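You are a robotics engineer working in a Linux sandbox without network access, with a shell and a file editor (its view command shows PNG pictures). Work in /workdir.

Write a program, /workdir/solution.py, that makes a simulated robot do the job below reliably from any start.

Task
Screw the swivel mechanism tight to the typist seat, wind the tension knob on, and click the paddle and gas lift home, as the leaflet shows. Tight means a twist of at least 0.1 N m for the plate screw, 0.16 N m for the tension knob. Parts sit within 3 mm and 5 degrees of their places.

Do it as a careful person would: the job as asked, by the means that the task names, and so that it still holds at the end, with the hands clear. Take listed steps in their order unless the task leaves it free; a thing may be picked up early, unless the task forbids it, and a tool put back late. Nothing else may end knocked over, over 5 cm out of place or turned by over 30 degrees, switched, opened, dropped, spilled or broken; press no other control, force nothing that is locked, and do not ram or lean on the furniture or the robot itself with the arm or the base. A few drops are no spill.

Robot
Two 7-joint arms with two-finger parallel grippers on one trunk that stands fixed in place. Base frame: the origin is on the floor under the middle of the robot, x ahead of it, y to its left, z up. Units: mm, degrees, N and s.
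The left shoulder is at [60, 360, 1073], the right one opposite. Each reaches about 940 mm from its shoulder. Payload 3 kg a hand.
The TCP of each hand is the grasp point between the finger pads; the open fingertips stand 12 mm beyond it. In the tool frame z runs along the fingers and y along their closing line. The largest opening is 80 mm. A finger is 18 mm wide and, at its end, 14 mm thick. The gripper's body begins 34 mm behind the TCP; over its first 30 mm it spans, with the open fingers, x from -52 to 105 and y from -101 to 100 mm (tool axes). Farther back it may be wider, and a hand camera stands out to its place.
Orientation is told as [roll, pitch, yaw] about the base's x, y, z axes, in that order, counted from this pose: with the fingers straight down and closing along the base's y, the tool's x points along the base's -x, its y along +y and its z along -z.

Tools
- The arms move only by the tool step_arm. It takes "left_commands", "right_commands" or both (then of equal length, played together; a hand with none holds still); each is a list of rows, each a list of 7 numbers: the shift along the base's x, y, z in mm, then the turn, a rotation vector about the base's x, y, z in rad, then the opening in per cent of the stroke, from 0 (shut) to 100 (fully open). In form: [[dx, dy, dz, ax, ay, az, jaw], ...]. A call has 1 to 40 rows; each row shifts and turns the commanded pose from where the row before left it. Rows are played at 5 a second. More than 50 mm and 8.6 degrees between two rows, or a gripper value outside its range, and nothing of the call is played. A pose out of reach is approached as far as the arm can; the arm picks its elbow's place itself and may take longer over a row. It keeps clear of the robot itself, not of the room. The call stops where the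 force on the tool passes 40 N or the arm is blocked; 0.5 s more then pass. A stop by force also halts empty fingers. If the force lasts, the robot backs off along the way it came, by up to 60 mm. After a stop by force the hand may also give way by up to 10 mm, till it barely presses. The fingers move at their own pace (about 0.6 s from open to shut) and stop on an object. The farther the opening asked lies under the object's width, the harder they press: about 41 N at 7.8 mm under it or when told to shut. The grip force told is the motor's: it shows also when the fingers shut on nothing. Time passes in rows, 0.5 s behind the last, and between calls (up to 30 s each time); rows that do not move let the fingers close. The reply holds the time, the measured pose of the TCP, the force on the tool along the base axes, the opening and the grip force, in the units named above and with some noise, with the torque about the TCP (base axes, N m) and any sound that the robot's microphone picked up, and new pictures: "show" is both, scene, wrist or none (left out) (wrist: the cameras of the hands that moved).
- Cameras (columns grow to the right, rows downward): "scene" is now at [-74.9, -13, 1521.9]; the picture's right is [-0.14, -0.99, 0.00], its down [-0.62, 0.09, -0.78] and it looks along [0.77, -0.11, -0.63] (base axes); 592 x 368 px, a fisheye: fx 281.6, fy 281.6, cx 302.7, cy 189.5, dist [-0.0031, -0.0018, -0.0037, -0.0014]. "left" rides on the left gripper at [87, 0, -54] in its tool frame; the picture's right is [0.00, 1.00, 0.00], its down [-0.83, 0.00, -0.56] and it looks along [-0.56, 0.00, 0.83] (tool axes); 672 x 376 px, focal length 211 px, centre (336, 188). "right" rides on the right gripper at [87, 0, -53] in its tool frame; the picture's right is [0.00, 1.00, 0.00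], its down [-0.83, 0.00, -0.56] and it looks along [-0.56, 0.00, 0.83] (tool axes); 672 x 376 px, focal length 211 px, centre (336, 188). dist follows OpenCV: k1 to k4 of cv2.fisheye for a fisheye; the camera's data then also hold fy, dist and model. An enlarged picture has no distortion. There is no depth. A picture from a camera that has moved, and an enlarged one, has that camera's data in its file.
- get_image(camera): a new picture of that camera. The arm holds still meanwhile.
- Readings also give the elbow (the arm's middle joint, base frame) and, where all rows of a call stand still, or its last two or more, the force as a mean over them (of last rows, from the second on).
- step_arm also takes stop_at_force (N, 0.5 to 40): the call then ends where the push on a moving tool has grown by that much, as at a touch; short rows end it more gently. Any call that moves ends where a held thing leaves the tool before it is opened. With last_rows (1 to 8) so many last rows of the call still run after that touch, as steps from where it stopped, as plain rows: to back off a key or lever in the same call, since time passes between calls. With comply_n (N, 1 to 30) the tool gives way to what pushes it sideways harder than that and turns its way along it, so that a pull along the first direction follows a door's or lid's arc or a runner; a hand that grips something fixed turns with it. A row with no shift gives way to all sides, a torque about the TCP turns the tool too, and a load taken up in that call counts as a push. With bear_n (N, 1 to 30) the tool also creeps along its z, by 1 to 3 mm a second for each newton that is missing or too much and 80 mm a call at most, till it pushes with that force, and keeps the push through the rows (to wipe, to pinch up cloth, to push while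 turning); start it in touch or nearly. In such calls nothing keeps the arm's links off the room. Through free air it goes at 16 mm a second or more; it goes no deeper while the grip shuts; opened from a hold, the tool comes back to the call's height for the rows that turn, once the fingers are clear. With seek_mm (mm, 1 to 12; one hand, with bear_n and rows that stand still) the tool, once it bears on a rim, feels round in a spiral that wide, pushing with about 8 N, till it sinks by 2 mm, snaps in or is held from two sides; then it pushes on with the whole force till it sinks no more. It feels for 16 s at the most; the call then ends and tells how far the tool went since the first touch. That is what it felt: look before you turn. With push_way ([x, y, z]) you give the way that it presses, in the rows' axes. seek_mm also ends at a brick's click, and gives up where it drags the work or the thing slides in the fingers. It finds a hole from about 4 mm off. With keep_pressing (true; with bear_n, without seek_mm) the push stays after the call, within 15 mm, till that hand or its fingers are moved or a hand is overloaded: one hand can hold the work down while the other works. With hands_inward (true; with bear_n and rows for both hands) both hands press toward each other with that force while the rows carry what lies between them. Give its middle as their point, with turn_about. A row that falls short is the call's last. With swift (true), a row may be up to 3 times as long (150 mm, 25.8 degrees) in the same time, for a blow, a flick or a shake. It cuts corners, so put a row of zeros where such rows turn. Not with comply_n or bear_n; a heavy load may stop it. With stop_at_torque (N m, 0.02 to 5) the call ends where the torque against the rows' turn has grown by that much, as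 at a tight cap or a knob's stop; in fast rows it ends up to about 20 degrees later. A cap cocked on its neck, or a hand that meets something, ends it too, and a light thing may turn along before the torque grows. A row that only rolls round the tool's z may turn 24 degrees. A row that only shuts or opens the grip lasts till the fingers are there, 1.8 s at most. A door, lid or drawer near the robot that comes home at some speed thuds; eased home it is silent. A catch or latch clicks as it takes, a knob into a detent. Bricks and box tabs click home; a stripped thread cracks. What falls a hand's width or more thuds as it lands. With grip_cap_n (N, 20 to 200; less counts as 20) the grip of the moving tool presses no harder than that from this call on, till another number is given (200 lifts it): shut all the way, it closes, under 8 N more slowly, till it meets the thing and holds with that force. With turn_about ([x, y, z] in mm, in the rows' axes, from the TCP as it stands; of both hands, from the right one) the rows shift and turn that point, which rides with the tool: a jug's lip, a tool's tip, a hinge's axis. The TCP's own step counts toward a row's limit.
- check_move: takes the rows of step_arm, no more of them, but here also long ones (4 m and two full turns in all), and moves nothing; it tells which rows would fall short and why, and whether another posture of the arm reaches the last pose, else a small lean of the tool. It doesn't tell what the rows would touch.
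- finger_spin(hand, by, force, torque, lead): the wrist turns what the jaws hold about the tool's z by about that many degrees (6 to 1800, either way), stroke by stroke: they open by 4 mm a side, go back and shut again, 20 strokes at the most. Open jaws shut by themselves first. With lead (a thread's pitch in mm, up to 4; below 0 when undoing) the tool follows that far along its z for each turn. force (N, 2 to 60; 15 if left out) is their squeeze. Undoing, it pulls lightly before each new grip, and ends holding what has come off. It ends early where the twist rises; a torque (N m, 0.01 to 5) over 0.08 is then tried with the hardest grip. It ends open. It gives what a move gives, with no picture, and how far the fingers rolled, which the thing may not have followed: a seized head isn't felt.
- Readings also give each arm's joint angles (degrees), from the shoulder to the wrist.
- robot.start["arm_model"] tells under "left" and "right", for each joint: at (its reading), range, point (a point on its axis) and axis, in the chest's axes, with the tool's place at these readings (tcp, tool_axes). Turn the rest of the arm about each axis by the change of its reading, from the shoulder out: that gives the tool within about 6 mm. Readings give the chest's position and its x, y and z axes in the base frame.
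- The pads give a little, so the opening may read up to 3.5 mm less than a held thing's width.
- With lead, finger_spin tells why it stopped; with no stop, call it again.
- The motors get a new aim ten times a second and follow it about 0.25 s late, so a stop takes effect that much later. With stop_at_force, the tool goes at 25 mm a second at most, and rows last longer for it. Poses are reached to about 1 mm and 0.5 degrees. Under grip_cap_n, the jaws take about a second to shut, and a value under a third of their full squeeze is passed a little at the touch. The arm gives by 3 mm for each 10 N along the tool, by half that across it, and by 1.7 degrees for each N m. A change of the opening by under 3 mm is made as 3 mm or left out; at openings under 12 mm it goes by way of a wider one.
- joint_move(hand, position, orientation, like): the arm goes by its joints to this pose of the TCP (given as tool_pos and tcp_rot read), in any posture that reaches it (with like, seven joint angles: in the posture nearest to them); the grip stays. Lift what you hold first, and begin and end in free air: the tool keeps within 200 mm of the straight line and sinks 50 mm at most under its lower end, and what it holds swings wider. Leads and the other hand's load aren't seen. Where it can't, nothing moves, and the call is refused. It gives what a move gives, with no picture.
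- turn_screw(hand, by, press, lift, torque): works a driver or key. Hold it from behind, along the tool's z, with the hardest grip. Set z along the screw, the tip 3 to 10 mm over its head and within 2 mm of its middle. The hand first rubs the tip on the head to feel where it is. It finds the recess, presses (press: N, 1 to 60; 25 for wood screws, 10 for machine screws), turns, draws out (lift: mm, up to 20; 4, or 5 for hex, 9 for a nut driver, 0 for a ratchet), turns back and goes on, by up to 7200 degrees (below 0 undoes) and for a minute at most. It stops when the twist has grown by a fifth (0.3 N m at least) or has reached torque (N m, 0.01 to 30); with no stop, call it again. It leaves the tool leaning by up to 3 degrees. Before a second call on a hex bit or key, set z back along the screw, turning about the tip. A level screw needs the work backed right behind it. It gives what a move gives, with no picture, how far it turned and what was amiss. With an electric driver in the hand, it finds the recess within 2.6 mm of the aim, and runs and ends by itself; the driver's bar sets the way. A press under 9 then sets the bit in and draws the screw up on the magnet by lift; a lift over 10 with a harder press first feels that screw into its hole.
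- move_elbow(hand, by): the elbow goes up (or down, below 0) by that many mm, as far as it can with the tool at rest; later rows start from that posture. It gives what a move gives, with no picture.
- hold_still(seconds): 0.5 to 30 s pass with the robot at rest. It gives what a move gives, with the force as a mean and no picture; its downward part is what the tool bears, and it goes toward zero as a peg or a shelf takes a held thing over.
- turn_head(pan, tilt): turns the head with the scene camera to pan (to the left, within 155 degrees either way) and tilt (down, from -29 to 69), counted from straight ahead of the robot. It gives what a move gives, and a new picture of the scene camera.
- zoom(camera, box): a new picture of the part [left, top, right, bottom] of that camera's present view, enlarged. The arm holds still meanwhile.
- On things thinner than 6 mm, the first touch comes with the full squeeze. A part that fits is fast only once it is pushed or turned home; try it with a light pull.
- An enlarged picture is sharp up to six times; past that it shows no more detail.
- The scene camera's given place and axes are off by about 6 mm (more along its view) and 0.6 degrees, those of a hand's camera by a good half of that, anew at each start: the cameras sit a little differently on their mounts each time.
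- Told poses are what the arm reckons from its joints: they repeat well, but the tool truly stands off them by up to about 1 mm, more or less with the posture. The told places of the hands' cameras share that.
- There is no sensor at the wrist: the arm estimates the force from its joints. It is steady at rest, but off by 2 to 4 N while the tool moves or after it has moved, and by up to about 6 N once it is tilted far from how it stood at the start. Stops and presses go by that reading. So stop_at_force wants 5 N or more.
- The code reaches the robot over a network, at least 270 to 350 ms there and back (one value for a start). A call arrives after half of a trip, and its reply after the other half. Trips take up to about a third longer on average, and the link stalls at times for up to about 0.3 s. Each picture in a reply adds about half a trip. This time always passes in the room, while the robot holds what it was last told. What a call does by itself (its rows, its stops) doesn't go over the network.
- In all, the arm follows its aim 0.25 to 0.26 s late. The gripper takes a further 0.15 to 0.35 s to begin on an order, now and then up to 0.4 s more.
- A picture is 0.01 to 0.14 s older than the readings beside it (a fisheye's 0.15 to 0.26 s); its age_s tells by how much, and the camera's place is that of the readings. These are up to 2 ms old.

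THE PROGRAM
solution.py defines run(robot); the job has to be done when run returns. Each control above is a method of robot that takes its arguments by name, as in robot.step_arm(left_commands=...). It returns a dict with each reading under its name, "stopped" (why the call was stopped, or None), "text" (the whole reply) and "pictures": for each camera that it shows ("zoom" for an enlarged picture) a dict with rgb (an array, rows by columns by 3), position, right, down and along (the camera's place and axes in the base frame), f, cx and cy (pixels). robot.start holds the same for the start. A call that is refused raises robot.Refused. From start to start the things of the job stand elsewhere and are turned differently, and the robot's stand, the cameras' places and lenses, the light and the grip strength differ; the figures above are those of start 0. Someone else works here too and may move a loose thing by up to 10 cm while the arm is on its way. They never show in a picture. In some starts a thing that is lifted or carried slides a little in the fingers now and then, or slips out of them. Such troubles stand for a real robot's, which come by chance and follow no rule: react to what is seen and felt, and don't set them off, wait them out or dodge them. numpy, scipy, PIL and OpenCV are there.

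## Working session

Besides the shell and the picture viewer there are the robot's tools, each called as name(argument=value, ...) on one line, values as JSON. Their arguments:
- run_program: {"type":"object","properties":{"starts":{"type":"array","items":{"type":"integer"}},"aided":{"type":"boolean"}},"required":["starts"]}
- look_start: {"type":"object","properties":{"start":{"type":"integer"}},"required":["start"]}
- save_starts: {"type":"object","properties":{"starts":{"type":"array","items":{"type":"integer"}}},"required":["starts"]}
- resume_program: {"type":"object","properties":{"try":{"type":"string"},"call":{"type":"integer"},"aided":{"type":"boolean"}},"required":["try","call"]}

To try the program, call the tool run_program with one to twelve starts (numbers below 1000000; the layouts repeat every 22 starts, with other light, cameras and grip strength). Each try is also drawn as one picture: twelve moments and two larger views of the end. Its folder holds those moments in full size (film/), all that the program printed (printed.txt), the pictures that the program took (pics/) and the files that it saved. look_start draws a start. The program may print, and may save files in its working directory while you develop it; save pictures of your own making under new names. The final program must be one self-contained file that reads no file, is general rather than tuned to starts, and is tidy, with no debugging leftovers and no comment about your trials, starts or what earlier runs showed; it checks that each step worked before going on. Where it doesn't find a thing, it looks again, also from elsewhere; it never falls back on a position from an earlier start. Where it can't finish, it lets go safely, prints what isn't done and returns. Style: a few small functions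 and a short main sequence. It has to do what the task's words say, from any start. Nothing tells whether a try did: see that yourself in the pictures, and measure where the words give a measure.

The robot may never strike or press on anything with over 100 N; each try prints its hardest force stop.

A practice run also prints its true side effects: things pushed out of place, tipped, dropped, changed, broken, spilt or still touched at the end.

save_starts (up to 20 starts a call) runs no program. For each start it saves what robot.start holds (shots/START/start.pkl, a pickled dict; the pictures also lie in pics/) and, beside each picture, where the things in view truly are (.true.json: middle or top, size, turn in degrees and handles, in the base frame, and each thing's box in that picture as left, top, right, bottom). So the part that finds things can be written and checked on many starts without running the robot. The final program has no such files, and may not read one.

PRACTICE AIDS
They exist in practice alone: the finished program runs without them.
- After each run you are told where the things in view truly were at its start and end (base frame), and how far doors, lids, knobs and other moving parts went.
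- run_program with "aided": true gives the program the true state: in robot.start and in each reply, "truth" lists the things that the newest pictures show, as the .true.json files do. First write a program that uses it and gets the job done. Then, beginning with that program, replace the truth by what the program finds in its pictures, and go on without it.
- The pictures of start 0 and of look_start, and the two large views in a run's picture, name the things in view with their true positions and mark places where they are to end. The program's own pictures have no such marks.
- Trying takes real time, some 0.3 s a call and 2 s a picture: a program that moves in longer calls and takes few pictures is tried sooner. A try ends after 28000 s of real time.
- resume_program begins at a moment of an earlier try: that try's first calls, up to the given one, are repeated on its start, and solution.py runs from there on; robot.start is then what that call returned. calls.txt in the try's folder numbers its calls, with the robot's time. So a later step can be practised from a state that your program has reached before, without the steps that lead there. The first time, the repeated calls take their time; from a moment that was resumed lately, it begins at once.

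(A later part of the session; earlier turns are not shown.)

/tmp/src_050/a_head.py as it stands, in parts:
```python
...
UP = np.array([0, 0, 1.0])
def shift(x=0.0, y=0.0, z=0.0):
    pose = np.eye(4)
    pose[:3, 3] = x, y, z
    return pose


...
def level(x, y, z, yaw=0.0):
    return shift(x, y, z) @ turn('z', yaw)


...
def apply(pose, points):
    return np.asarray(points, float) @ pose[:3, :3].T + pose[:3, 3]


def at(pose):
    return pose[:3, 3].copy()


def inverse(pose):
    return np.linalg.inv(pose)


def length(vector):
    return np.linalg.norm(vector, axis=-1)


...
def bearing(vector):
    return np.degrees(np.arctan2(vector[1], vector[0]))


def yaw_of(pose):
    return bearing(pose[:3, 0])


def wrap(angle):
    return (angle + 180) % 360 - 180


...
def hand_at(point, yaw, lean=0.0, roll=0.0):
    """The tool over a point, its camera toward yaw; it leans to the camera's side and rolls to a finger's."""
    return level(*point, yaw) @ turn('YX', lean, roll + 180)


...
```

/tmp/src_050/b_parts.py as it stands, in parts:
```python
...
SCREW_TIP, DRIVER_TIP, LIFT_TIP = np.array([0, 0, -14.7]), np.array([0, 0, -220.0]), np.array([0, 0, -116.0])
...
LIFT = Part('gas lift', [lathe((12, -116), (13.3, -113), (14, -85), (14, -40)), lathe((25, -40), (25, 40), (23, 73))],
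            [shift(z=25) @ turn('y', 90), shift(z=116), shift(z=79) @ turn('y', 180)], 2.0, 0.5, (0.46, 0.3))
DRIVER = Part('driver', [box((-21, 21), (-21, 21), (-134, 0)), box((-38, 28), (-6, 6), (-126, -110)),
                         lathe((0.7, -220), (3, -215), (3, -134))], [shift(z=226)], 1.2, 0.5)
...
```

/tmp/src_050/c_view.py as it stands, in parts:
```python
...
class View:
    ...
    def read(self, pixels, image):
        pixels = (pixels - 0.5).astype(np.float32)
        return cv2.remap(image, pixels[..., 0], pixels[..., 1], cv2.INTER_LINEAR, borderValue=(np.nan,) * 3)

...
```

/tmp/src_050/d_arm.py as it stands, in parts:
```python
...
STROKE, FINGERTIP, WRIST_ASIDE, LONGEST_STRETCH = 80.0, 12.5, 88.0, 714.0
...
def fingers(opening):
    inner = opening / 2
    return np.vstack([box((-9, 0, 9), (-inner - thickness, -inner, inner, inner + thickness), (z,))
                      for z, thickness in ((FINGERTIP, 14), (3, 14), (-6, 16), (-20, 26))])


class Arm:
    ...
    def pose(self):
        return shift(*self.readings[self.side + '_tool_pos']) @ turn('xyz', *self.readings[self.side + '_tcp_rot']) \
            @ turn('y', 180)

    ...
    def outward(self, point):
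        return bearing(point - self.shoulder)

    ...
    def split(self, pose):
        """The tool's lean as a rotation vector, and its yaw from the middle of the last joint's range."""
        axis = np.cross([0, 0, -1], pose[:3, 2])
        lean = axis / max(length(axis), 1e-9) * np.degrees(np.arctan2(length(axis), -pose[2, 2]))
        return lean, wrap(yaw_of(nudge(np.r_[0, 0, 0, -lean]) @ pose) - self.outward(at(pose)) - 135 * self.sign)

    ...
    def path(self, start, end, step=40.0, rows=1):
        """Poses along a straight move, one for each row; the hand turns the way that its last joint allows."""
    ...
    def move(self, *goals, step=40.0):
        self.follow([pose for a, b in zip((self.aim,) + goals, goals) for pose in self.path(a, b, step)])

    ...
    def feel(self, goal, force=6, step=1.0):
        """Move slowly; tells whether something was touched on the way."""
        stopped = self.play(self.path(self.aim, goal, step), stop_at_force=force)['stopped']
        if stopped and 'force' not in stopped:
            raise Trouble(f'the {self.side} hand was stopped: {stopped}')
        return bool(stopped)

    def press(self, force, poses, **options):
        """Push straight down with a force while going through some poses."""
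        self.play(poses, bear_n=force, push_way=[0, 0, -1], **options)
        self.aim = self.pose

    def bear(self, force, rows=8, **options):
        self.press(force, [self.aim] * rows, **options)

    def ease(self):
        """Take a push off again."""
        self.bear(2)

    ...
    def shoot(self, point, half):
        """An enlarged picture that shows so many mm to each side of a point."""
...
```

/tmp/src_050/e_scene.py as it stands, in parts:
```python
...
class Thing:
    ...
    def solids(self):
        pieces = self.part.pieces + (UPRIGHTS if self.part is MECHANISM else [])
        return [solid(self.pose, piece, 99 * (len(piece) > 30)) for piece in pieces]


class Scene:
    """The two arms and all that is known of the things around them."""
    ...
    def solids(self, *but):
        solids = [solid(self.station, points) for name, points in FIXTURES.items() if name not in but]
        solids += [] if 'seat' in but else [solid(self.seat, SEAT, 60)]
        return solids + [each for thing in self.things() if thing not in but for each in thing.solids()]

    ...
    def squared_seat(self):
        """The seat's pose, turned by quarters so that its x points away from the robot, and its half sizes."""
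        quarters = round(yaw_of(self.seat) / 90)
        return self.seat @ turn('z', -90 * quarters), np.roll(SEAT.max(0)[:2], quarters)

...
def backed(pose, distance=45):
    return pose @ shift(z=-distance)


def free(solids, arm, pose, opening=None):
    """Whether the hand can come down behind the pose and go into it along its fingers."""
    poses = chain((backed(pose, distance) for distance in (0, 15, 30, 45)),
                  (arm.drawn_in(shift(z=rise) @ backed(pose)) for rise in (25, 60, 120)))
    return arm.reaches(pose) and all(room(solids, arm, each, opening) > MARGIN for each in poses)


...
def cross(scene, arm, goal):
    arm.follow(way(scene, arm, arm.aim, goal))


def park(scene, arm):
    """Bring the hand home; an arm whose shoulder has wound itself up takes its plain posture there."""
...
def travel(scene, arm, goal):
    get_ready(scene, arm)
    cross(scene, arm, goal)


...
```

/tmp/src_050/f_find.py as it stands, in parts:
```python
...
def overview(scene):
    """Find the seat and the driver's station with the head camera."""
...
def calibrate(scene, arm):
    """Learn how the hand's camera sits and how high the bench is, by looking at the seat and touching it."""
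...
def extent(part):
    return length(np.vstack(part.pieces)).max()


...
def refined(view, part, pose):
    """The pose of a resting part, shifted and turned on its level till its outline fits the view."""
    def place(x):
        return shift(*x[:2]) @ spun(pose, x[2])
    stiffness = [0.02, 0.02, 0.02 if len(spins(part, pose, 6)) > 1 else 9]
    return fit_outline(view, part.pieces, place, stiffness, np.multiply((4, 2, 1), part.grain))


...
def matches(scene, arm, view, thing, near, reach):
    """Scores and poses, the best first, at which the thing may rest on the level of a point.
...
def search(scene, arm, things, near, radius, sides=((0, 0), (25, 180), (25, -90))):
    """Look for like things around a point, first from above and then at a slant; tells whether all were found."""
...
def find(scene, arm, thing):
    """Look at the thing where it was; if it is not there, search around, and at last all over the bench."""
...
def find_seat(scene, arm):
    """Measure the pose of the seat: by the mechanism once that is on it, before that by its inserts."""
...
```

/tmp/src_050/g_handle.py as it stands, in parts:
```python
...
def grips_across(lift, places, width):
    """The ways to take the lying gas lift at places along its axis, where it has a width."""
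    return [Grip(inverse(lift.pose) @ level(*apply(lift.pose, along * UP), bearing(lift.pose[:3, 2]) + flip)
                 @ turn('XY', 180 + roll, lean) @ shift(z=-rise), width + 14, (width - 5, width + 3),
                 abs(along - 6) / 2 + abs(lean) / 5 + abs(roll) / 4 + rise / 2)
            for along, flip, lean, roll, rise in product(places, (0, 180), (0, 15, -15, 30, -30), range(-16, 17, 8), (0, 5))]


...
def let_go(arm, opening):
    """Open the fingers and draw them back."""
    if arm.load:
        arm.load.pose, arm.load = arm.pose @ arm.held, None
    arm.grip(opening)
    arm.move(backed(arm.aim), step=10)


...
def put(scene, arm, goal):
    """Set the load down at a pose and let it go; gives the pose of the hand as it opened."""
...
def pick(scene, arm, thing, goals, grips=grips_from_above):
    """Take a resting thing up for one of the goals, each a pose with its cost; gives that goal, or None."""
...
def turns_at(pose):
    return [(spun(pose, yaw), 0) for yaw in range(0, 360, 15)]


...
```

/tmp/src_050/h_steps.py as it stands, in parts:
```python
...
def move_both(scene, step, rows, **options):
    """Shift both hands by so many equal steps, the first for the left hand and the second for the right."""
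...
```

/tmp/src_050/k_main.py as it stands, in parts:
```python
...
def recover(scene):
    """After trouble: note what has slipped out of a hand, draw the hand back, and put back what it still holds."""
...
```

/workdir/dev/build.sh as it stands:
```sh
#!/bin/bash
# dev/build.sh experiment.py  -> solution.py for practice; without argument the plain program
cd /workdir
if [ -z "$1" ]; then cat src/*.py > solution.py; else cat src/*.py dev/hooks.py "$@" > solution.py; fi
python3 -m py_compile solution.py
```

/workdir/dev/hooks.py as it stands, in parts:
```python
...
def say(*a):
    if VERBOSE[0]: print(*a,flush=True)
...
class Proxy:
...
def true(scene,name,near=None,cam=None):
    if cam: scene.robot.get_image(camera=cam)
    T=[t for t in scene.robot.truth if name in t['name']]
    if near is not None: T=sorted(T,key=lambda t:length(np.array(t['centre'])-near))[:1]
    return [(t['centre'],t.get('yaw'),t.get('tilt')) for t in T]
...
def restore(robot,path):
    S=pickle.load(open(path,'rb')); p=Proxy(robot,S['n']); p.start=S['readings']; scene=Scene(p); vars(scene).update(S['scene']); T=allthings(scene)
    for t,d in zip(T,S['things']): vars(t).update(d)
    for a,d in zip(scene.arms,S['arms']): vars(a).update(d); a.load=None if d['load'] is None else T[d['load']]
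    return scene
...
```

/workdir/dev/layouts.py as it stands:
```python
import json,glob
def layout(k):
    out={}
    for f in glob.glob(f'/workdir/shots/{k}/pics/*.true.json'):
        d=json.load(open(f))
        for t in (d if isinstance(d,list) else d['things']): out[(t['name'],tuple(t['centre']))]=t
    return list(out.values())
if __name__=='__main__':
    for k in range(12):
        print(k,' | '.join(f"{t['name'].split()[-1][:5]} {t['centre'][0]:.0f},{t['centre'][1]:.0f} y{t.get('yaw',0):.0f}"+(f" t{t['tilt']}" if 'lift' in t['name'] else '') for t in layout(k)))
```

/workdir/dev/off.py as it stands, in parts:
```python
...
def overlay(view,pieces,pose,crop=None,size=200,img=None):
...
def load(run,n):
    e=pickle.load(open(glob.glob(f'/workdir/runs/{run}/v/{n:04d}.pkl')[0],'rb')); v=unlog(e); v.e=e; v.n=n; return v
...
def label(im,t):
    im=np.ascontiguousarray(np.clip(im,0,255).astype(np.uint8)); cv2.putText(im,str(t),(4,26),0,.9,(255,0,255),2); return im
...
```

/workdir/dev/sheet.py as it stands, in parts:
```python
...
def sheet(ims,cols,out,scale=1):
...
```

View /workdir/my/a.png

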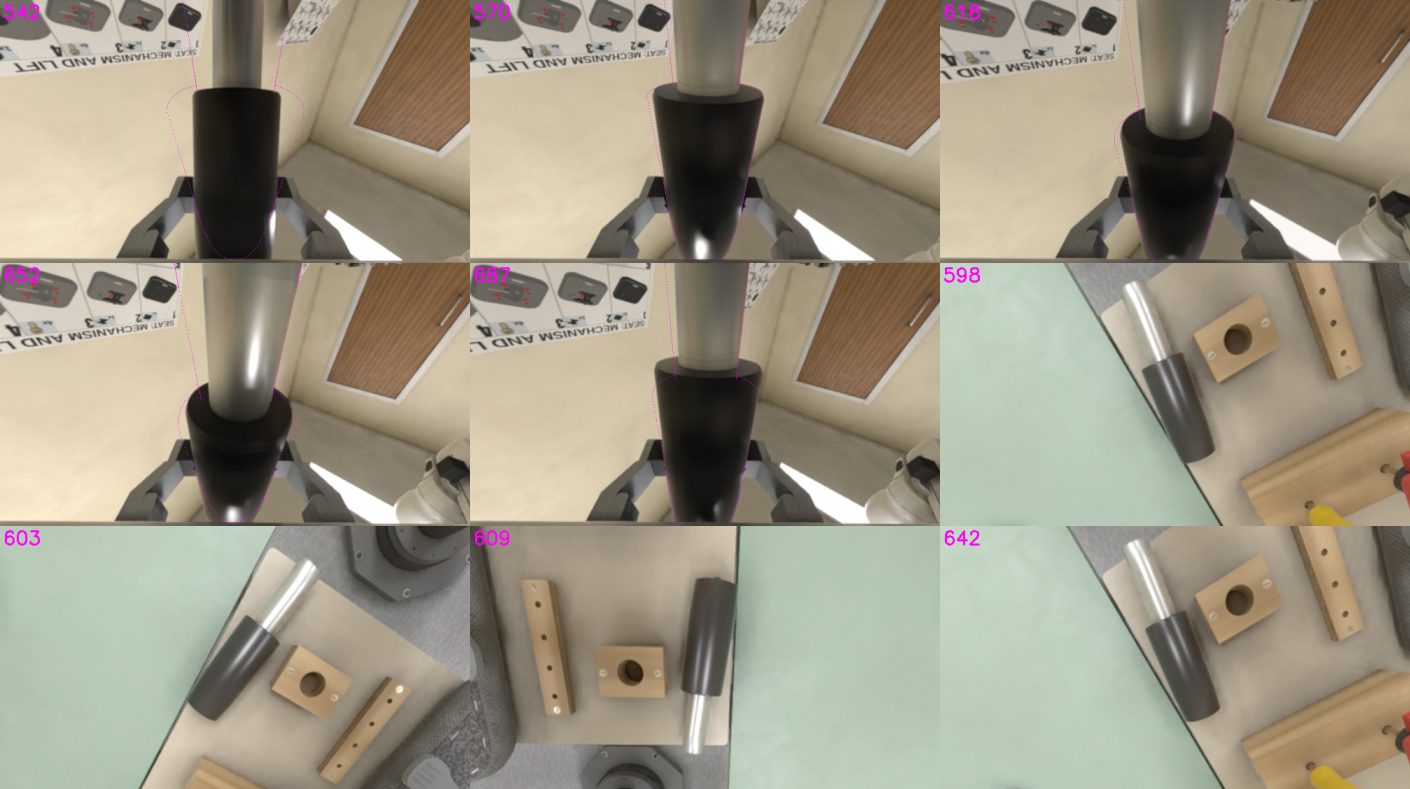

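```bash
cd /workdir && grep -h "INHAND\|no grip" runs/049_*/printed.txt | cut -c1-200; cat > dev/y3.py <<'EOF'
exec(open('/workdir/dev/fake.py').read())
scene=restore(None,'/workdir/runs/050_start16/ck_fit_paddle.pkl'); arm=scene.right
ims=[]
for n in (533,561,598,603,609,642):
    v=load('050_start16',n); near=v.e['point']
    F=matches(scene,arm,v,scene.lift,near,15+extent(LIFT)/4)
    p=refined(v,LIFT,F[0][1]); print(n,[(round(float(s),2),at(q)[:2].round().tolist(),round(yaw_of(q))) for s,q in F[:3]],at(p),yaw_of(p))
    ims.append(label(overlay(v,LIFT.pieces,p,140,400),n))
sheet(ims,3,'/workdir/my/a.png',1)
EOF
python3 dev/y3.py
```

```text
 INHAND 0 True level 53 [ 551.6 -404.6  816.8] 90 [([549.0, -404.0, 816.0], 86.0, 91)] [0.04, 0.14, -0.1]
 INHAND 0 True upright 55 [690.7  12.6 976.8] 0 [([692.0, 12.0, 980.0], 159.0, 2)] [0.01, -0.19, 0.15]
 INHAND -24 True level 71 [ 565.4 -406.5  812.2] 90 [([556.0, -405.0, 803.0], 152.0, 120)] [-0.21, -0.1, 0.01]
 INHAND -24 True upright 73 [692.3  12.  977.3] 0 [([701.0, 7.0, 987.0], 160.0, 30)] [0.02, -0.07, 0.04]
 INHAND 24 True level 87 [ 560.9 -404.8  814.1] 90 [([561.0, -405.0, 813.0], 86.0, 91)] [-0.11, 0.34, -0.05]
 INHAND 24 True upright 89 [692.   11.7 976.6] 0 [([696.0, 9.0, 977.0], 159.0, 3)] [-0.02, -0.14, -0.01]
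 INHAND 0 False level 106 [ 559.8 -404.9  812.9] 90 [([559.0, -405.0, 814.0], 88.0, 91)] [-0.17, 0.13, 0.01]
 INHAND 0 False upright 108 [692.6   9.3 976.9] 0 [([696.0, 12.0, 973.0], -126.0, 6)] [0.06, -0.17, 0.08]
no grip 0 True
no grip -24 True
no grip 24 True
no grip 0 False
533 [(0.7, [631.0, -313.0], -10), (0.61, [603.0, -325.0], 176), (0.58, [665.0, -327.0], 176)] [ 630.78 -317.04  765.3 ] -13.41278934103426
561 [(0.71, [633.0, -320.0], -10), (0.61, [605.0, -326.0], 176), (0.59, [667.0, -328.0], 176)] [ 632.94 -320.27  765.3 ] -8.657747873651948
598 [(0.73, [640.0, -327.0], 2), (0.64, [592.0, -327.0], 176), (0.61, [670.0, -325.0], 176)] [ 635.07 -327.5   765.3 ] 3.2506648674161838
603 [(0.77, [635.0, -318.0], -10), (0.66, [591.0, -328.0], 176), (0.6, [669.0, -326.0], 176)] [ 634.35 -319.3   765.3 ] -8.628382825543694
609 [(0.72, [636.0, -317.0], -10), (0.62, [592.0, -327.0], 176), (0.38, [636.0, -275.0], -13)] [ 635.55 -319.46  765.3 ] -8.441624102833723
642 [(0.72, [637.0, -327.0], 2), (0.63, [669.0, -325.0], 176), (0.62, [599.0, -321.0], -178)] [ 634.69 -325.02  765.3 ] 1.8697959858060407
```

View /workdir/my/a.png

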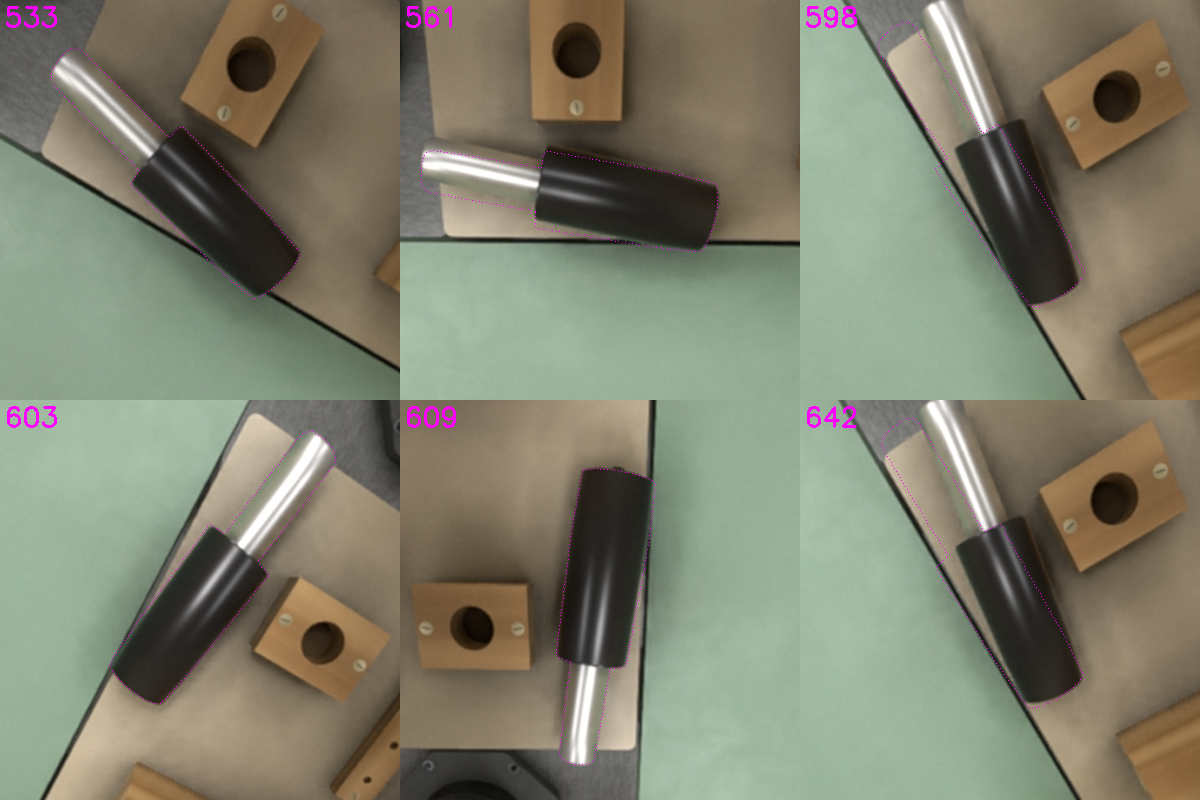

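```bash
cd /workdir && cat > dev/elib.py <<'EOF'
def lite(robot,side):
    scene=Scene(robot)
    for arm in scene.arms: arm.move(shift(z=max(arm.home[2, 3] - arm.aim[2, 3], 0)) @ arm.aim, arm.home)
    overview(scene); arm=getattr(scene,side); calibrate(scene,arm)
    T=robot.start['truth']; scene.robot.turn_head(pan=0,tilt=42); T=T+scene.robot.truth
    def g(n): return [t for t in T if t['name']==n][0]
    c=lambda n:g(n)['centre'][:2]
    scene.station=shift(*c('electric cross screwdriver'),arm.bench); scene.driver.pose=scene.station@DRIVER.rests[0]
    scene.mechanism.pose=level(*c('swivel mechanism'),740,g('swivel mechanism')['yaw'])@shift(-24)
    scene.knob.pose=shift(*c('tension knob'),740)
    scene.paddle.pose=level(*c('lever paddle'),740,g('lever paddle')['yaw']-90)@shift(0,-29)
    return scene,arm
def safely(scene,f,*a):
    try: return f(*a)
    except Trouble as e:
        say('TROUBLE #',scene.robot.n,e,' < '.join(x.name for x in traceback.extract_tb(e.__traceback__)[::-1])); recover(scene)
EOF
cat > dev/e22.py <<'EOF'
def tdrag(scene,arm,top,pull,force,yaw,lean=0,name='seat',opening=0):
    ends = apply(hand_at((0, 0, 0), yaw, lean), fingers(0))
    hand = hand_at(top - ends[ends[:, 2] < ends[:, 2].min() + 0.5].mean(0), yaw, lean)
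    arm.opening=opening; travel(scene,arm,backed(hand)); was=true(scene,name,cam=arm.side)
    arm.move(shift(z=6)@hand,step=8); arm.feel(shift(z=-6)@hand); arm.bear(force,rows=6); f0=arm.force; p0=at(arm.pose)
    arm.press(force,arm.path(arm.aim,shift(*pull)@arm.aim,4))
    f1=arm.force; p1=at(arm.pose); arm.ease(); let_go(arm,opening)
    say(' TDRAG',name,force,pull,'hand',p1-p0,'F',f0,f1,was,true(scene,name,cam=arm.side))
def main(robot):
    scene,arm=lite(robot,'right'); lift=scene.lift
    search(scene, arm, [lift], apply(scene.station, [-170, -100, 0]), 300)
    for force,pull in ((30,(0,25,0)),(20,(-25,0,0)),(30,(-25,0,0)),(14,(-15,0,0))):
        pull=np.array(pull,float)
        safely(scene,tdrag,scene,arm,at(scene.seat)+80*pull/length(pull),pull,force,180); find_seat(scene,arm)
    for force,far in ((8,30),(12,40),(16,40)):
        find(scene,arm,lift); way=lift.pose[:3,2]*far*(1 if at(lift.pose)[0]>600 else 0.6)
        yaw=bearing(way)+90; yaw+=180*(abs(wrap(yaw-180))>90)
        top=apply(lift.pose,[0,0,5])+25*UP
        ok=[l for l in (0,10,20,30) if free(scene.solids(lift),arm,hand_at(top+12*UP,yaw,l),0)]
        say('lean',ok)
        if ok: safely(scene,tdrag,scene,arm,top,way,force,yaw,ok[0],'lift')
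    def one(along,flip):
        find(scene,arm,lift)
        mouth=at(scene.seat)+[-20,0,85]
        def grips(t,floor): return [g for g in grips_across(t,(along,),50) if (g.pose[2,0]>0)==flip]
        goal=pick(scene,arm,lift,turns_at(shift(*mouth-LIFT_TIP)),grips)
        if goal is None: return say('no grip',along,flip)
        travel(scene,arm,goal@inverse(arm.held))
        v=arm.shoot(at(arm.pose),400); p=arm.pose@arm.held
        say(' INHAND',along,flip,v.n,apply(p,[0,0,-18.5]),true(scene,'lift'))
        put(scene,arm,lift.pose)
    for a in ((8,True),(8,False),(-8,False),(28,False),(28,True)): safely(scene,one,*a)
def run(robot):
    try: main(Proxy(robot))
    except Enough: say('limit')
EOF
dev/build.sh dev/elib.py dev/e22.py
```

```text
(no output)
```

run_program(starts=[18,21], aided=true)

```text
start 18: the program ran to its end; ended at 469 s after 206 calls; force stops 1, the hardest at 42 N; side effects: none; picture: runs/051_start18/film.png
truly, at the start (base frame, mm): typist seat middle [719.0, -34.0, 767.0], turned -89.0 degrees; swivel mechanism middle [660.0, 297.0, 770.0], turned 131.0 degrees; plate screw middle [694.0, -457.0, 744.0], turned -81.0 degrees; plate screw middle [537.0, -383.0, 744.0], turned -179.0 degrees; plate screw middle [640.0, -309.0, 744.0], turned 117.0 degrees; plate screw middle [601.0, -449.0, 744.0], turned 104.0 degrees; tension knob middle [828.0, 203.0, 754.0], turned -16.0 degrees; lever paddle middle [876.0, 318.0, 750.0], turned 81.0 degrees; short gas lift middle [734.0, -313.0, 765.0], turned -100.0 degrees; electric cross screwdriver middle [805.0, -313.0, 899.0], turned -90.0 degrees; way bar (green end pushed in: it drives in; red: o middle [800.0, -313.0, 848.0], slid to 5.0 (shut -5.0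, open 5.0); cross screwdriver middle [805.0, -398.0, 841.0], turned -90.0 degrees; electric cross screwdriver shaft middle [806.0, -313.0, 795.0], turned to -0.0 degrees (shut 0.0, open 360.0)
truly, at the end (base frame, mm): typist seat middle [695.0, -43.0, 767.0], turned -94.0 degrees; swivel mechanism middle [660.0, 297.0, 770.0], turned 131.0 degrees; plate screw middle [672.0, -503.0, 735.0], turned -72.0 degrees; plate screw middle [537.0, -383.0, 744.0], turned -179.0 degrees; plate screw middle [641.0, -309.0, 744.0], turned 70.0 degrees; plate screw middle [601.0, -449.0, 744.0], turned 104.0 degrees; tension knob middle [828.0, 203.0, 754.0], turned -16.0 degrees; lever paddle middle [876.0, 318.0, 750.0], turned 81.0 degrees; short gas lift middle [722.0, -420.0, 765.0], turned 174.0 degrees; cross screwdriver middle [805.0, -398.0, 841.0], turned -90.0 degrees; electric cross screwdriver shaft middle [806.0, -313.0, 795.0], turned to -0.0 degrees (shut 0.0, open 360.0); way bar (green end pushed in: it drives in; red: o middle [800.0, -313.0, 848.0], slid to 5.0 (shut -5.0, open 5.0); electric cross screwdriver middle [805.0, -313.0, 899.0], turned -90.0 degrees; arm pad middle [776.0, -780.0, 754.0], turned -90.0 degrees
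truly, parts that move: way bar (green end pushed in: it drives in; red: o slides from -5 (shut) to 5 (open) mm: 5 at the start, 5 to 5 on the way, 5 at the end; electric cross screwdriver shaft turns from 0 (shut) to 360 (open) degrees: -0 at the start, -0 to -0 on the way, -0 at the end
 True [ 728.4 -330.9  764. ] y-100.2 [([732.0, -313.0, 765.0], -177.0, 91)]
lean [0, 10, 20, 30]
   feel tdrag # 80 False [ 0.9 -0.2  4.6] [-1.   0.1  6. ]
   bear tdrag 8 [ 729.3 -336.   800.2] [-1.4  0.1  8.1]
 TDRAG lift 8 [ -5.3 -29.5   0. ] hand [ -5.  -27.8  -0.7] F [-1.4  0.1  8.1] [1.9 2.  8.8] [([732.0, -313.0, 765.0], -177.0, 91)] [([730.0, -341.0, 764.0], 175.0, 91)]
 inspect 88 gas lift True [ 726.2 -359.1  764. ] y-100.7 [([730.0, -341.0, 764.0], 175.0, 91)]
lean [0, 10, 20, 30]
   feel tdrag # 92 True [0.5 0.5 4.5] [-0.3 -0.2  0.8]
   bear tdrag 12 [ 727.  -363.6  799.7] [-3.  -1.2 12.7]
 TDRAG lift 12 [ -7.4 -39.3   0. ] hand [ -6.4 -35.   -0.2] F [-3.  -1.2 12.7] [2.1 6.2 9.6] [([730.0, -341.0, 764.0], 175.0, 91)] [([723.0, -381.0, 764.0], 174.0, 91)]
 inspect 100 gas lift True [ 719.6 -398.7  764. ] y-101.5 [([723.0, -381.0, 764.0], 174.0, 91)]
lean [0, 10, 20, 30]
   feel tdrag # 104 True [0.5 0.1 4.5] [ 0.1 -1.1  0.5]
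   bear tdrag 16 [ 720.7 -403.6  799.7] [-2.5 -0.8 16.3]
 TDRAG lift 16 [ -7.9 -39.2   0. ] hand [ -5.8 -35.6  -0.3] F [-2.5 -0.8 16.3] [ 1.9  5.5 14.3] [([723.0, -381.0, 764.0], 174.0, 91)] [([719.0, -418.0, 764.0], 174.0, 91)]
 inspect 112 gas lift True [ 714.9 -435.3  764. ] y-102.4 [([719.0, -418.0, 764.0], 174.0, 91)]
 take right gas lift [ 714.5 -436.1  764. ] y-102.3 lean [ 11. -19.] cost 10.5 w 47.9 # 120
 INHAND 8 True 122 [672.7 -41.9 976.6] [([674.0, -42.0, 977.0], 144.0, 2)]
 inspect 130 gas lift True [ 715.2 -437.2  764. ] y-102.4 [([720.0, -419.0, 764.0], 174.0, 91)]
 take right gas lift [ 715.8 -434.3  764. ] y-102.4 lean [ 12. -18.] cost 10.5 w 47.9 # 137
 INHAND 8 False 139 [674.1 -41.5 976.7] [([675.0, -41.0, 980.0], -171.0, 1)]
 inspect 149 gas lift True [ 716.2 -436.6  764. ] y-102.5 [([720.0, -419.0, 764.0], 173.0, 91)]
 take right gas lift [ 716.2 -437.2  764. ] y-102.9 lean [ -3. -15.] cost 13.5 w 48.3 # 158
 INHAND -8 False 160 [673.1 -42.8 976.3] [([674.0, -43.0, 977.0], -142.0, 1)]
 inspect 170 gas lift True [ 717.1 -436.5  764. ] y-102.6 [([721.0, -419.0, 764.0], 173.0, 91)]
 take right gas lift [ 717.4 -435.8  764. ] y-102.7 lean [14. -3.] cost 14.0 w 47.1 # 177
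 INHAND 28 False 179 [674.5 -44.5 977. ] [([676.0, -44.0, 979.0], -156.0, 1)]
 inspect 188 gas lift True [ 717.7 -436.6  764. ] y-102.0 [([722.0, -419.0, 764.0], 174.0, 91)]
 take right gas lift [ 717.1 -437.6  764. ] y-101.9 lean [15. -3.] cost 14.0 w 47.1 # 195
 INHAND 28 True 197 [674.5 -43.1 977.2] [([677.0, -44.0, 977.0], 159.0, 2)]

start 21: the program ran to its end; ended at 480 s after 207 calls; force stops 0; side effects: none; picture: runs/051_start21/film.png
truly, at the start (base frame, mm): typist seat middle [775.0, -25.0, 767.0], turned -88.0 degrees; swivel mechanism middle [684.0, 344.0, 770.0], turned -83.0 degrees; plate screw middle [564.0, -27.0, 744.0], turned -163.0 degrees; plate screw middle [571.0, -394.0, 744.0], turned -170.0 degrees; plate screw middle [557.0, 75.0, 744.0], turned -116.0 degrees; plate screw middle [570.0, -79.0, 744.0], turned 150.0 degrees; tension knob middle [817.0, 380.0, 754.0], turned -115.0 degrees; lever paddle middle [855.0, 270.0, 750.0], turned 12.0 degrees; short gas lift middle [689.0, -303.0, 767.0], turned -102.0 degrees; electric cross screwdriver middle [805.0, -262.0, 899.0], turned -90.0 degrees; way bar (green end pushed in: it drives in; red: o middle [800.0, -262.0, 848.0], slid to 5.0 (shut -5.0, open 5.0); cross screwdriver middle [805.0, -347.0, 841.0], turned -90.0 degrees; electric cross screwdriver shaft middle [806.0, -262.0, 795.0], turned to -0.0 degrees (shut 0.0, open 360.0)
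truly, at the end (base frame, mm): typist seat middle [749.0, -29.0, 767.0], turned -90.0 degrees; swivel mechanism middle [684.0, 344.0, 770.0], turned -83.0 degrees; plate screw middle [564.0, -27.0, 744.0], turned -163.0 degrees; plate screw middle [571.0, -394.0, 744.0], turned -170.0 degrees; plate screw middle [557.0, 75.0, 744.0], turned -116.0 degrees; plate screw middle [570.0, -79.0, 744.0], turned 150.0 degrees; tension knob middle [817.0, 380.0, 754.0], turned -115.0 degrees; lever paddle middle [855.0, 270.0, 750.0], turned 12.0 degrees; short gas lift middle [686.0, -407.0, 764.0], turned -17.0 degrees; cross screwdriver middle [805.0, -347.0, 841.0], turned -90.0 degrees; way bar (green end pushed in: it drives in; red: o middle [800.0, -262.0, 848.0], slid to 5.0 (shut -5.0, open 5.0); electric cross screwdriver shaft middle [806.0, -262.0, 795.0], turned to -0.0 degrees (shut 0.0, open 360.0); electric cross screwdriver middle [805.0, -262.0, 899.0], turned -90.0 degrees; arm pad middle [776.0, -730.0, 754.0], turned -90.0 degrees
truly, parts that move: way bar (green end pushed in: it drives in; red: o slides from -5 (shut) to 5 (open) mm: 5 at the start, 5 to 5 on the way, 5 at the end; electric cross screwdriver shaft turns from 0 (shut) to 360 (open) degrees: -0 at the start, -0 to -0 on the way, -0 at the end
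686.8 -327.8  803.5] [ 0.4 -3.   7.8]
 TDRAG lift 8 [ -6.6 -29.3   0. ] hand [ -6.2 -26.3  -1.1] F [ 0.4 -3.   7.8] [2.4 4.2 7.7] [([689.0, -303.0, 767.0], -102.0, 93)] [([681.0, -328.0, 767.0], -27.0, 92)]
 inspect 86 gas lift True [ 678.5 -346.8  765. ] y-102.9 [([681.0, -328.0, 767.0], -27.0, 92)]
lean [0, 10, 20, 30]
   feel tdrag # 90 True [ 0.7 -0.1  6.1] [-0.1 -1.6  1.8]
   bear tdrag 12 [ 678.9 -352.2  802.6] [-2.8 -2.3 12.2]
 TDRAG lift 12 [ -8.9 -39.    0. ] hand [ -8.8 -38.   -2.3] F [-2.8 -2.3 12.2] [ 1.4 -2.5 10.6] [([681.0, -328.0, 767.0], -27.0, 92)] [([676.0, -364.0, 764.0], -20.0, 91)]
 inspect 98 gas lift True [ 672.8 -382.4  765. ] y-104.3 [([676.0, -364.0, 764.0], -20.0, 91)]
lean [0, 10, 20, 30]
   feel tdrag # 102 True [0.1 0.  4.2] [ 0.8 -0.3  0.5]
   bear tdrag 16 [ 673.1 -387.5  800.6] [-2.4 -1.2 16. ]
 TDRAG lift 16 [ -9.9 -38.8   0. ] hand [ -9.2 -39.4  -0.2] F [-2.4 -1.2 16. ] [ 1.6 -5.2 16.8] [([676.0, -364.0, 764.0], -20.0, 91)] [([669.0, -404.0, 764.0], -21.0, 91)]
 inspect 110 gas lift True [ 664.9 -421.7  765. ] y-105.3 [([669.0, -404.0, 764.0], -21.0, 91)]
   #117 step_arm > stopped in row 5 (right hand): the held thing left the tool; the commanded pose is now the measured one
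TROUBLE # 117 the right hand did not get where it should: stopped in row 5 (right hand): the held thing left the tool; the commanded pose is now the measured one follow < move < take < g < pick < one < safely
 RECOVERED # 120
 inspect 122 gas lift True [ 670.2 -423.9  765. ] y-105.5 [([674.0, -405.0, 765.0], -18.0, 91)]
 take right gas lift [ 670.1 -423.3  765. ] y-105.5 lean [0. 0.] cost 1.0 w 48.0 # 131
 INHAND 8 False 133 [728.8 -29.1 977. ] [([728.0, -30.0, 977.0], -157.0, 1)]
 inspect 148 gas lift True [ 680.3 -425.5  765. ] y-106.2 [([684.0, -407.0, 764.0], -17.0, 91)]
 take right gas lift [ 680.1 -424.8  765. ] y-106.2 lean [0. 0.] cost 7.0 w 48.5 # 157
 INHAND -8 False 159 [728.8 -30.3 977.1] [([729.0, -29.0, 978.0], 180.0, 6)]
 inspect 168 gas lift True [ 680.6 -426.3  765. ] y-106.4 [([685.0, -408.0, 764.0], -17.0, 91)]
 take right gas lift [ 680.6 -425.   765. ] y-106.3 lean [0. 0.] cost 11.0 w 47.2 # 178
 INHAND 28 False 180 [729.2 -30.5 977.3] [([741.0, -18.0, 980.0], 177.0, 24)]
 inspect 190 gas lift True [ 681.6 -424.9  765. ] y-107.1 [([686.0, -407.0, 764.0], -18.0, 91)]
 take right gas lift [ 681.1 -426.1  765. ] y-106.9 lean [ 0. -0.] cost 11.0 w 47.2 # 198
 INHAND 28 True 200 [730.7 -28.3 977.3] [([731.0, -30.0, 977.0], 105.0, 1)]
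```

```bash
cd /workdir; grep -hE "TDRAG seat|stopped|^seat|TROUBLE" runs/051_start*/printed.txt | cut -c1-250
```

```text
   #30 step_arm > stopped in row 2 (right hand): the force on the tool passed its limit at 42 N (the readings are from after the stop); the commanded pose is now the measured one
 TDRAG seat 30 [ 0. 25.  0.] hand [ 1.1 -0.3  0. ] F [-15.3  -9.7  31.5] [-1.9  1.6  4.9] [([719.0, -34.0, 767.0], -89.0, 0)] [([719.0, -33.0, 767.0], -89.0, 0)]
seat right [718.4 -33.5 794. ] y-88.8 [([719.0, -33.0, 767.0], -89.0, 0)]
 TDRAG seat 20 [-25.   0.   0.] hand [-15.8  -2.2   0.1] F [-8.9 -0.7 19.5] [15.1  1.2 18.5] [([719.0, -33.0, 767.0], -89.0, 0)] [([710.0, -38.0, 767.0], -91.0, 0)]
seat right [708.7 -37.7 794. ] y-91.1 [([710.0, -38.0, 767.0], -91.0, 0)]
 TDRAG seat 30 [-25.   0.   0.] hand [-14.2  -0.7   0.4] F [-10.8  -5.   29.4] [15.9 -1.5 30.3] [([710.0, -38.0, 767.0], -91.0, 0)] [([696.0, -43.0, 767.0], -94.0, 0)]
seat right [694.8 -42.9 794. ] y-94.2 [([696.0, -43.0, 767.0], -94.0, 0)]
 TDRAG seat 14 [-15.   0.   0.] hand [-8.4 -2.  -0.1] F [-4.8 -0.8 14.9] [12.5 -0.7 13.9] [([696.0, -43.0, 767.0], -94.0, 0)] [([695.0, -43.0, 767.0], -94.0, 0)]
seat right [694.  -43.1 794. ] y-94.2 [([695.0, -43.0, 767.0], -94.0, 0)]
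TROUBLE # 26 the right hand did not get where it should: out of reach follow < cross < travel < tdrag < safely
seat right [776.  -25.9 795. ] y-88.4 [([775.0, -25.0, 767.0], -88.0, 0)]
 TDRAG seat 20 [-25.   0.   0.] hand [-17.3  -0.7   0.2] F [-9.3 -6.6 19. ] [10.9 -3.4 21.6] [([775.0, -25.0, 767.0], -88.0, 0)] [([762.0, -29.0, 767.0], -90.0, 0)]
seat right [762.7 -28.6 795. ] y-90.3 [([762.0, -29.0, 767.0], -90.0, 0)]
 TDRAG seat 30 [-25.   0.   0.] hand [-13.7  -0.7   0.1] F [-10.7  -7.9  29.7] [18.9 -4.2 31.5] [([762.0, -29.0, 767.0], -90.0, 0)] [([749.0, -29.0, 767.0], -90.0, 0)]
seat right [750.1 -29.6 795. ] y-90.6 [([749.0, -29.0, 767.0], -90.0, 0)]
 TDRAG seat 14 [-15.   0.   0.] hand [-10.3  -0.4   0.1] F [-5.2 -3.3 12.3] [ 8.9 -2.2 11.1] [([749.0, -29.0, 767.0], -90.0, 0)] [([749.0, -29.0, 767.0], -90.0, 0)]
seat right [750.  -29.4 795. ] y-90.5 [([749.0, -29.0, 767.0], -90.0, 0)]
   #117 step_arm > stopped in row 5 (right hand): the held thing left the tool; the commanded pose is now the measured one
TROUBLE # 117 the right hand did not get where it should: stopped in row 5 (right hand): the held thing left the tool; the commanded pose is now the measured one follow < move < take < g < pick < one < safely
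```

```bash
cd /workdir && cat > dev/e23.py <<'EOF'
def sdrag(scene,arm,pull,force,ahead,opening):
    pull=np.array(pull,float); top=at(scene.seat)+ahead*pull/length(pull)
    solids=scene.solids('seat'); arm.opening=opening
    hands=[hand_at(top+FINGERTIP*UP,bearing(pull)+f,0) for f in (180,0)]
    hands+=[hand_at(top,arm.outward(top)+180,l)@shift(z=-FINGERTIP) for l in (10,20,30)]
    hands=[h for h in hands if all(free(solids,arm,shift(*s*pull)@h) for s in (0,.5,1.1))]
    if not hands: return say('no hand',pull)
    hand=hands[0]
    travel(scene,arm,backed(hand)); was=true(scene,'seat',cam=arm.side)
    arm.move(shift(z=9)@hand,step=8); arm.feel(shift(z=-6)@hand); p0=at(arm.pose)
    P=arm.path(arm.aim,shift(*pull)@arm.aim,4)
    arm.press(force,[arm.aim]*3+P)
    f1=arm.force; p1=at(arm.pose); arm.ease(); let_go(arm,opening)
    say(' SDRAG',arm.side,force,ahead,opening,pull,'lean',arm.split(hand)[0][:2].round(),'hand',p1-p0,'F',f1,was,true(scene,'seat',cam=arm.side))
def two(scene,pull,force):
    pull=np.array(pull,float); seat,half=scene.squared_seat()
    for arm in scene.arms: park(scene,arm)
    for arm in scene.arms:
        arm.opening=0; hand=seat@hand_at((-20,arm.sign*115,FINGERTIP),180-90*arm.sign*0,0)
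        hand=seat@hand_at((-20,arm.sign*125,0),90*arm.sign,10)@shift(z=-FINGERTIP)
        if not free(scene.solids('seat'),arm,hand): say('not free',arm.side); hand=seat@hand_at((-60,arm.sign*125,0),180,0)@shift(z=-FINGERTIP)
        cross(scene,arm,shift(z=9)@hand); arm.feel(shift(z=-6)@hand)
    was=true(scene,'seat',cam='right'); press=dict(bear_n=force,push_way=[0,0,-1])
    move_both(scene,np.zeros((2,3)),5,**press); f0=scene.left.force,scene.right.force
    rows=int(np.ceil(length(pull)/4)); move_both(scene,[pull/rows]*2,rows,**press); f1=scene.left.force,scene.right.force
    move_both(scene,[np.array([0,0,3.])]*2,8); move_both(scene,[np.array([0,0,15.])]*2,4)
    say(' TWO',force,pull,f0,f1,was,true(scene,'seat',cam='right'))
def main(robot):
    scene,arm=lite(robot,'left'); scene.right.bench=arm.bench
    for a in (((-100,0,0),24,80,80),((60,0,0),24,0,80),((0,40,0),24,80,80),((-70,-30,0),24,100,0),((70,0,0),22,40,80)):
        safely(scene,sdrag,scene,arm,*a); find_seat(scene,arm)
    for a in (((-80,0,0),15),((20,30,0),18)):
        safely(scene,two,scene,*a); find_seat(scene,arm)
def run(robot):
    try: main(Proxy(robot))
    except Enough: say('limit')
EOF
dev/build.sh dev/elib.py dev/e23.py
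```

```text
(no output)
```

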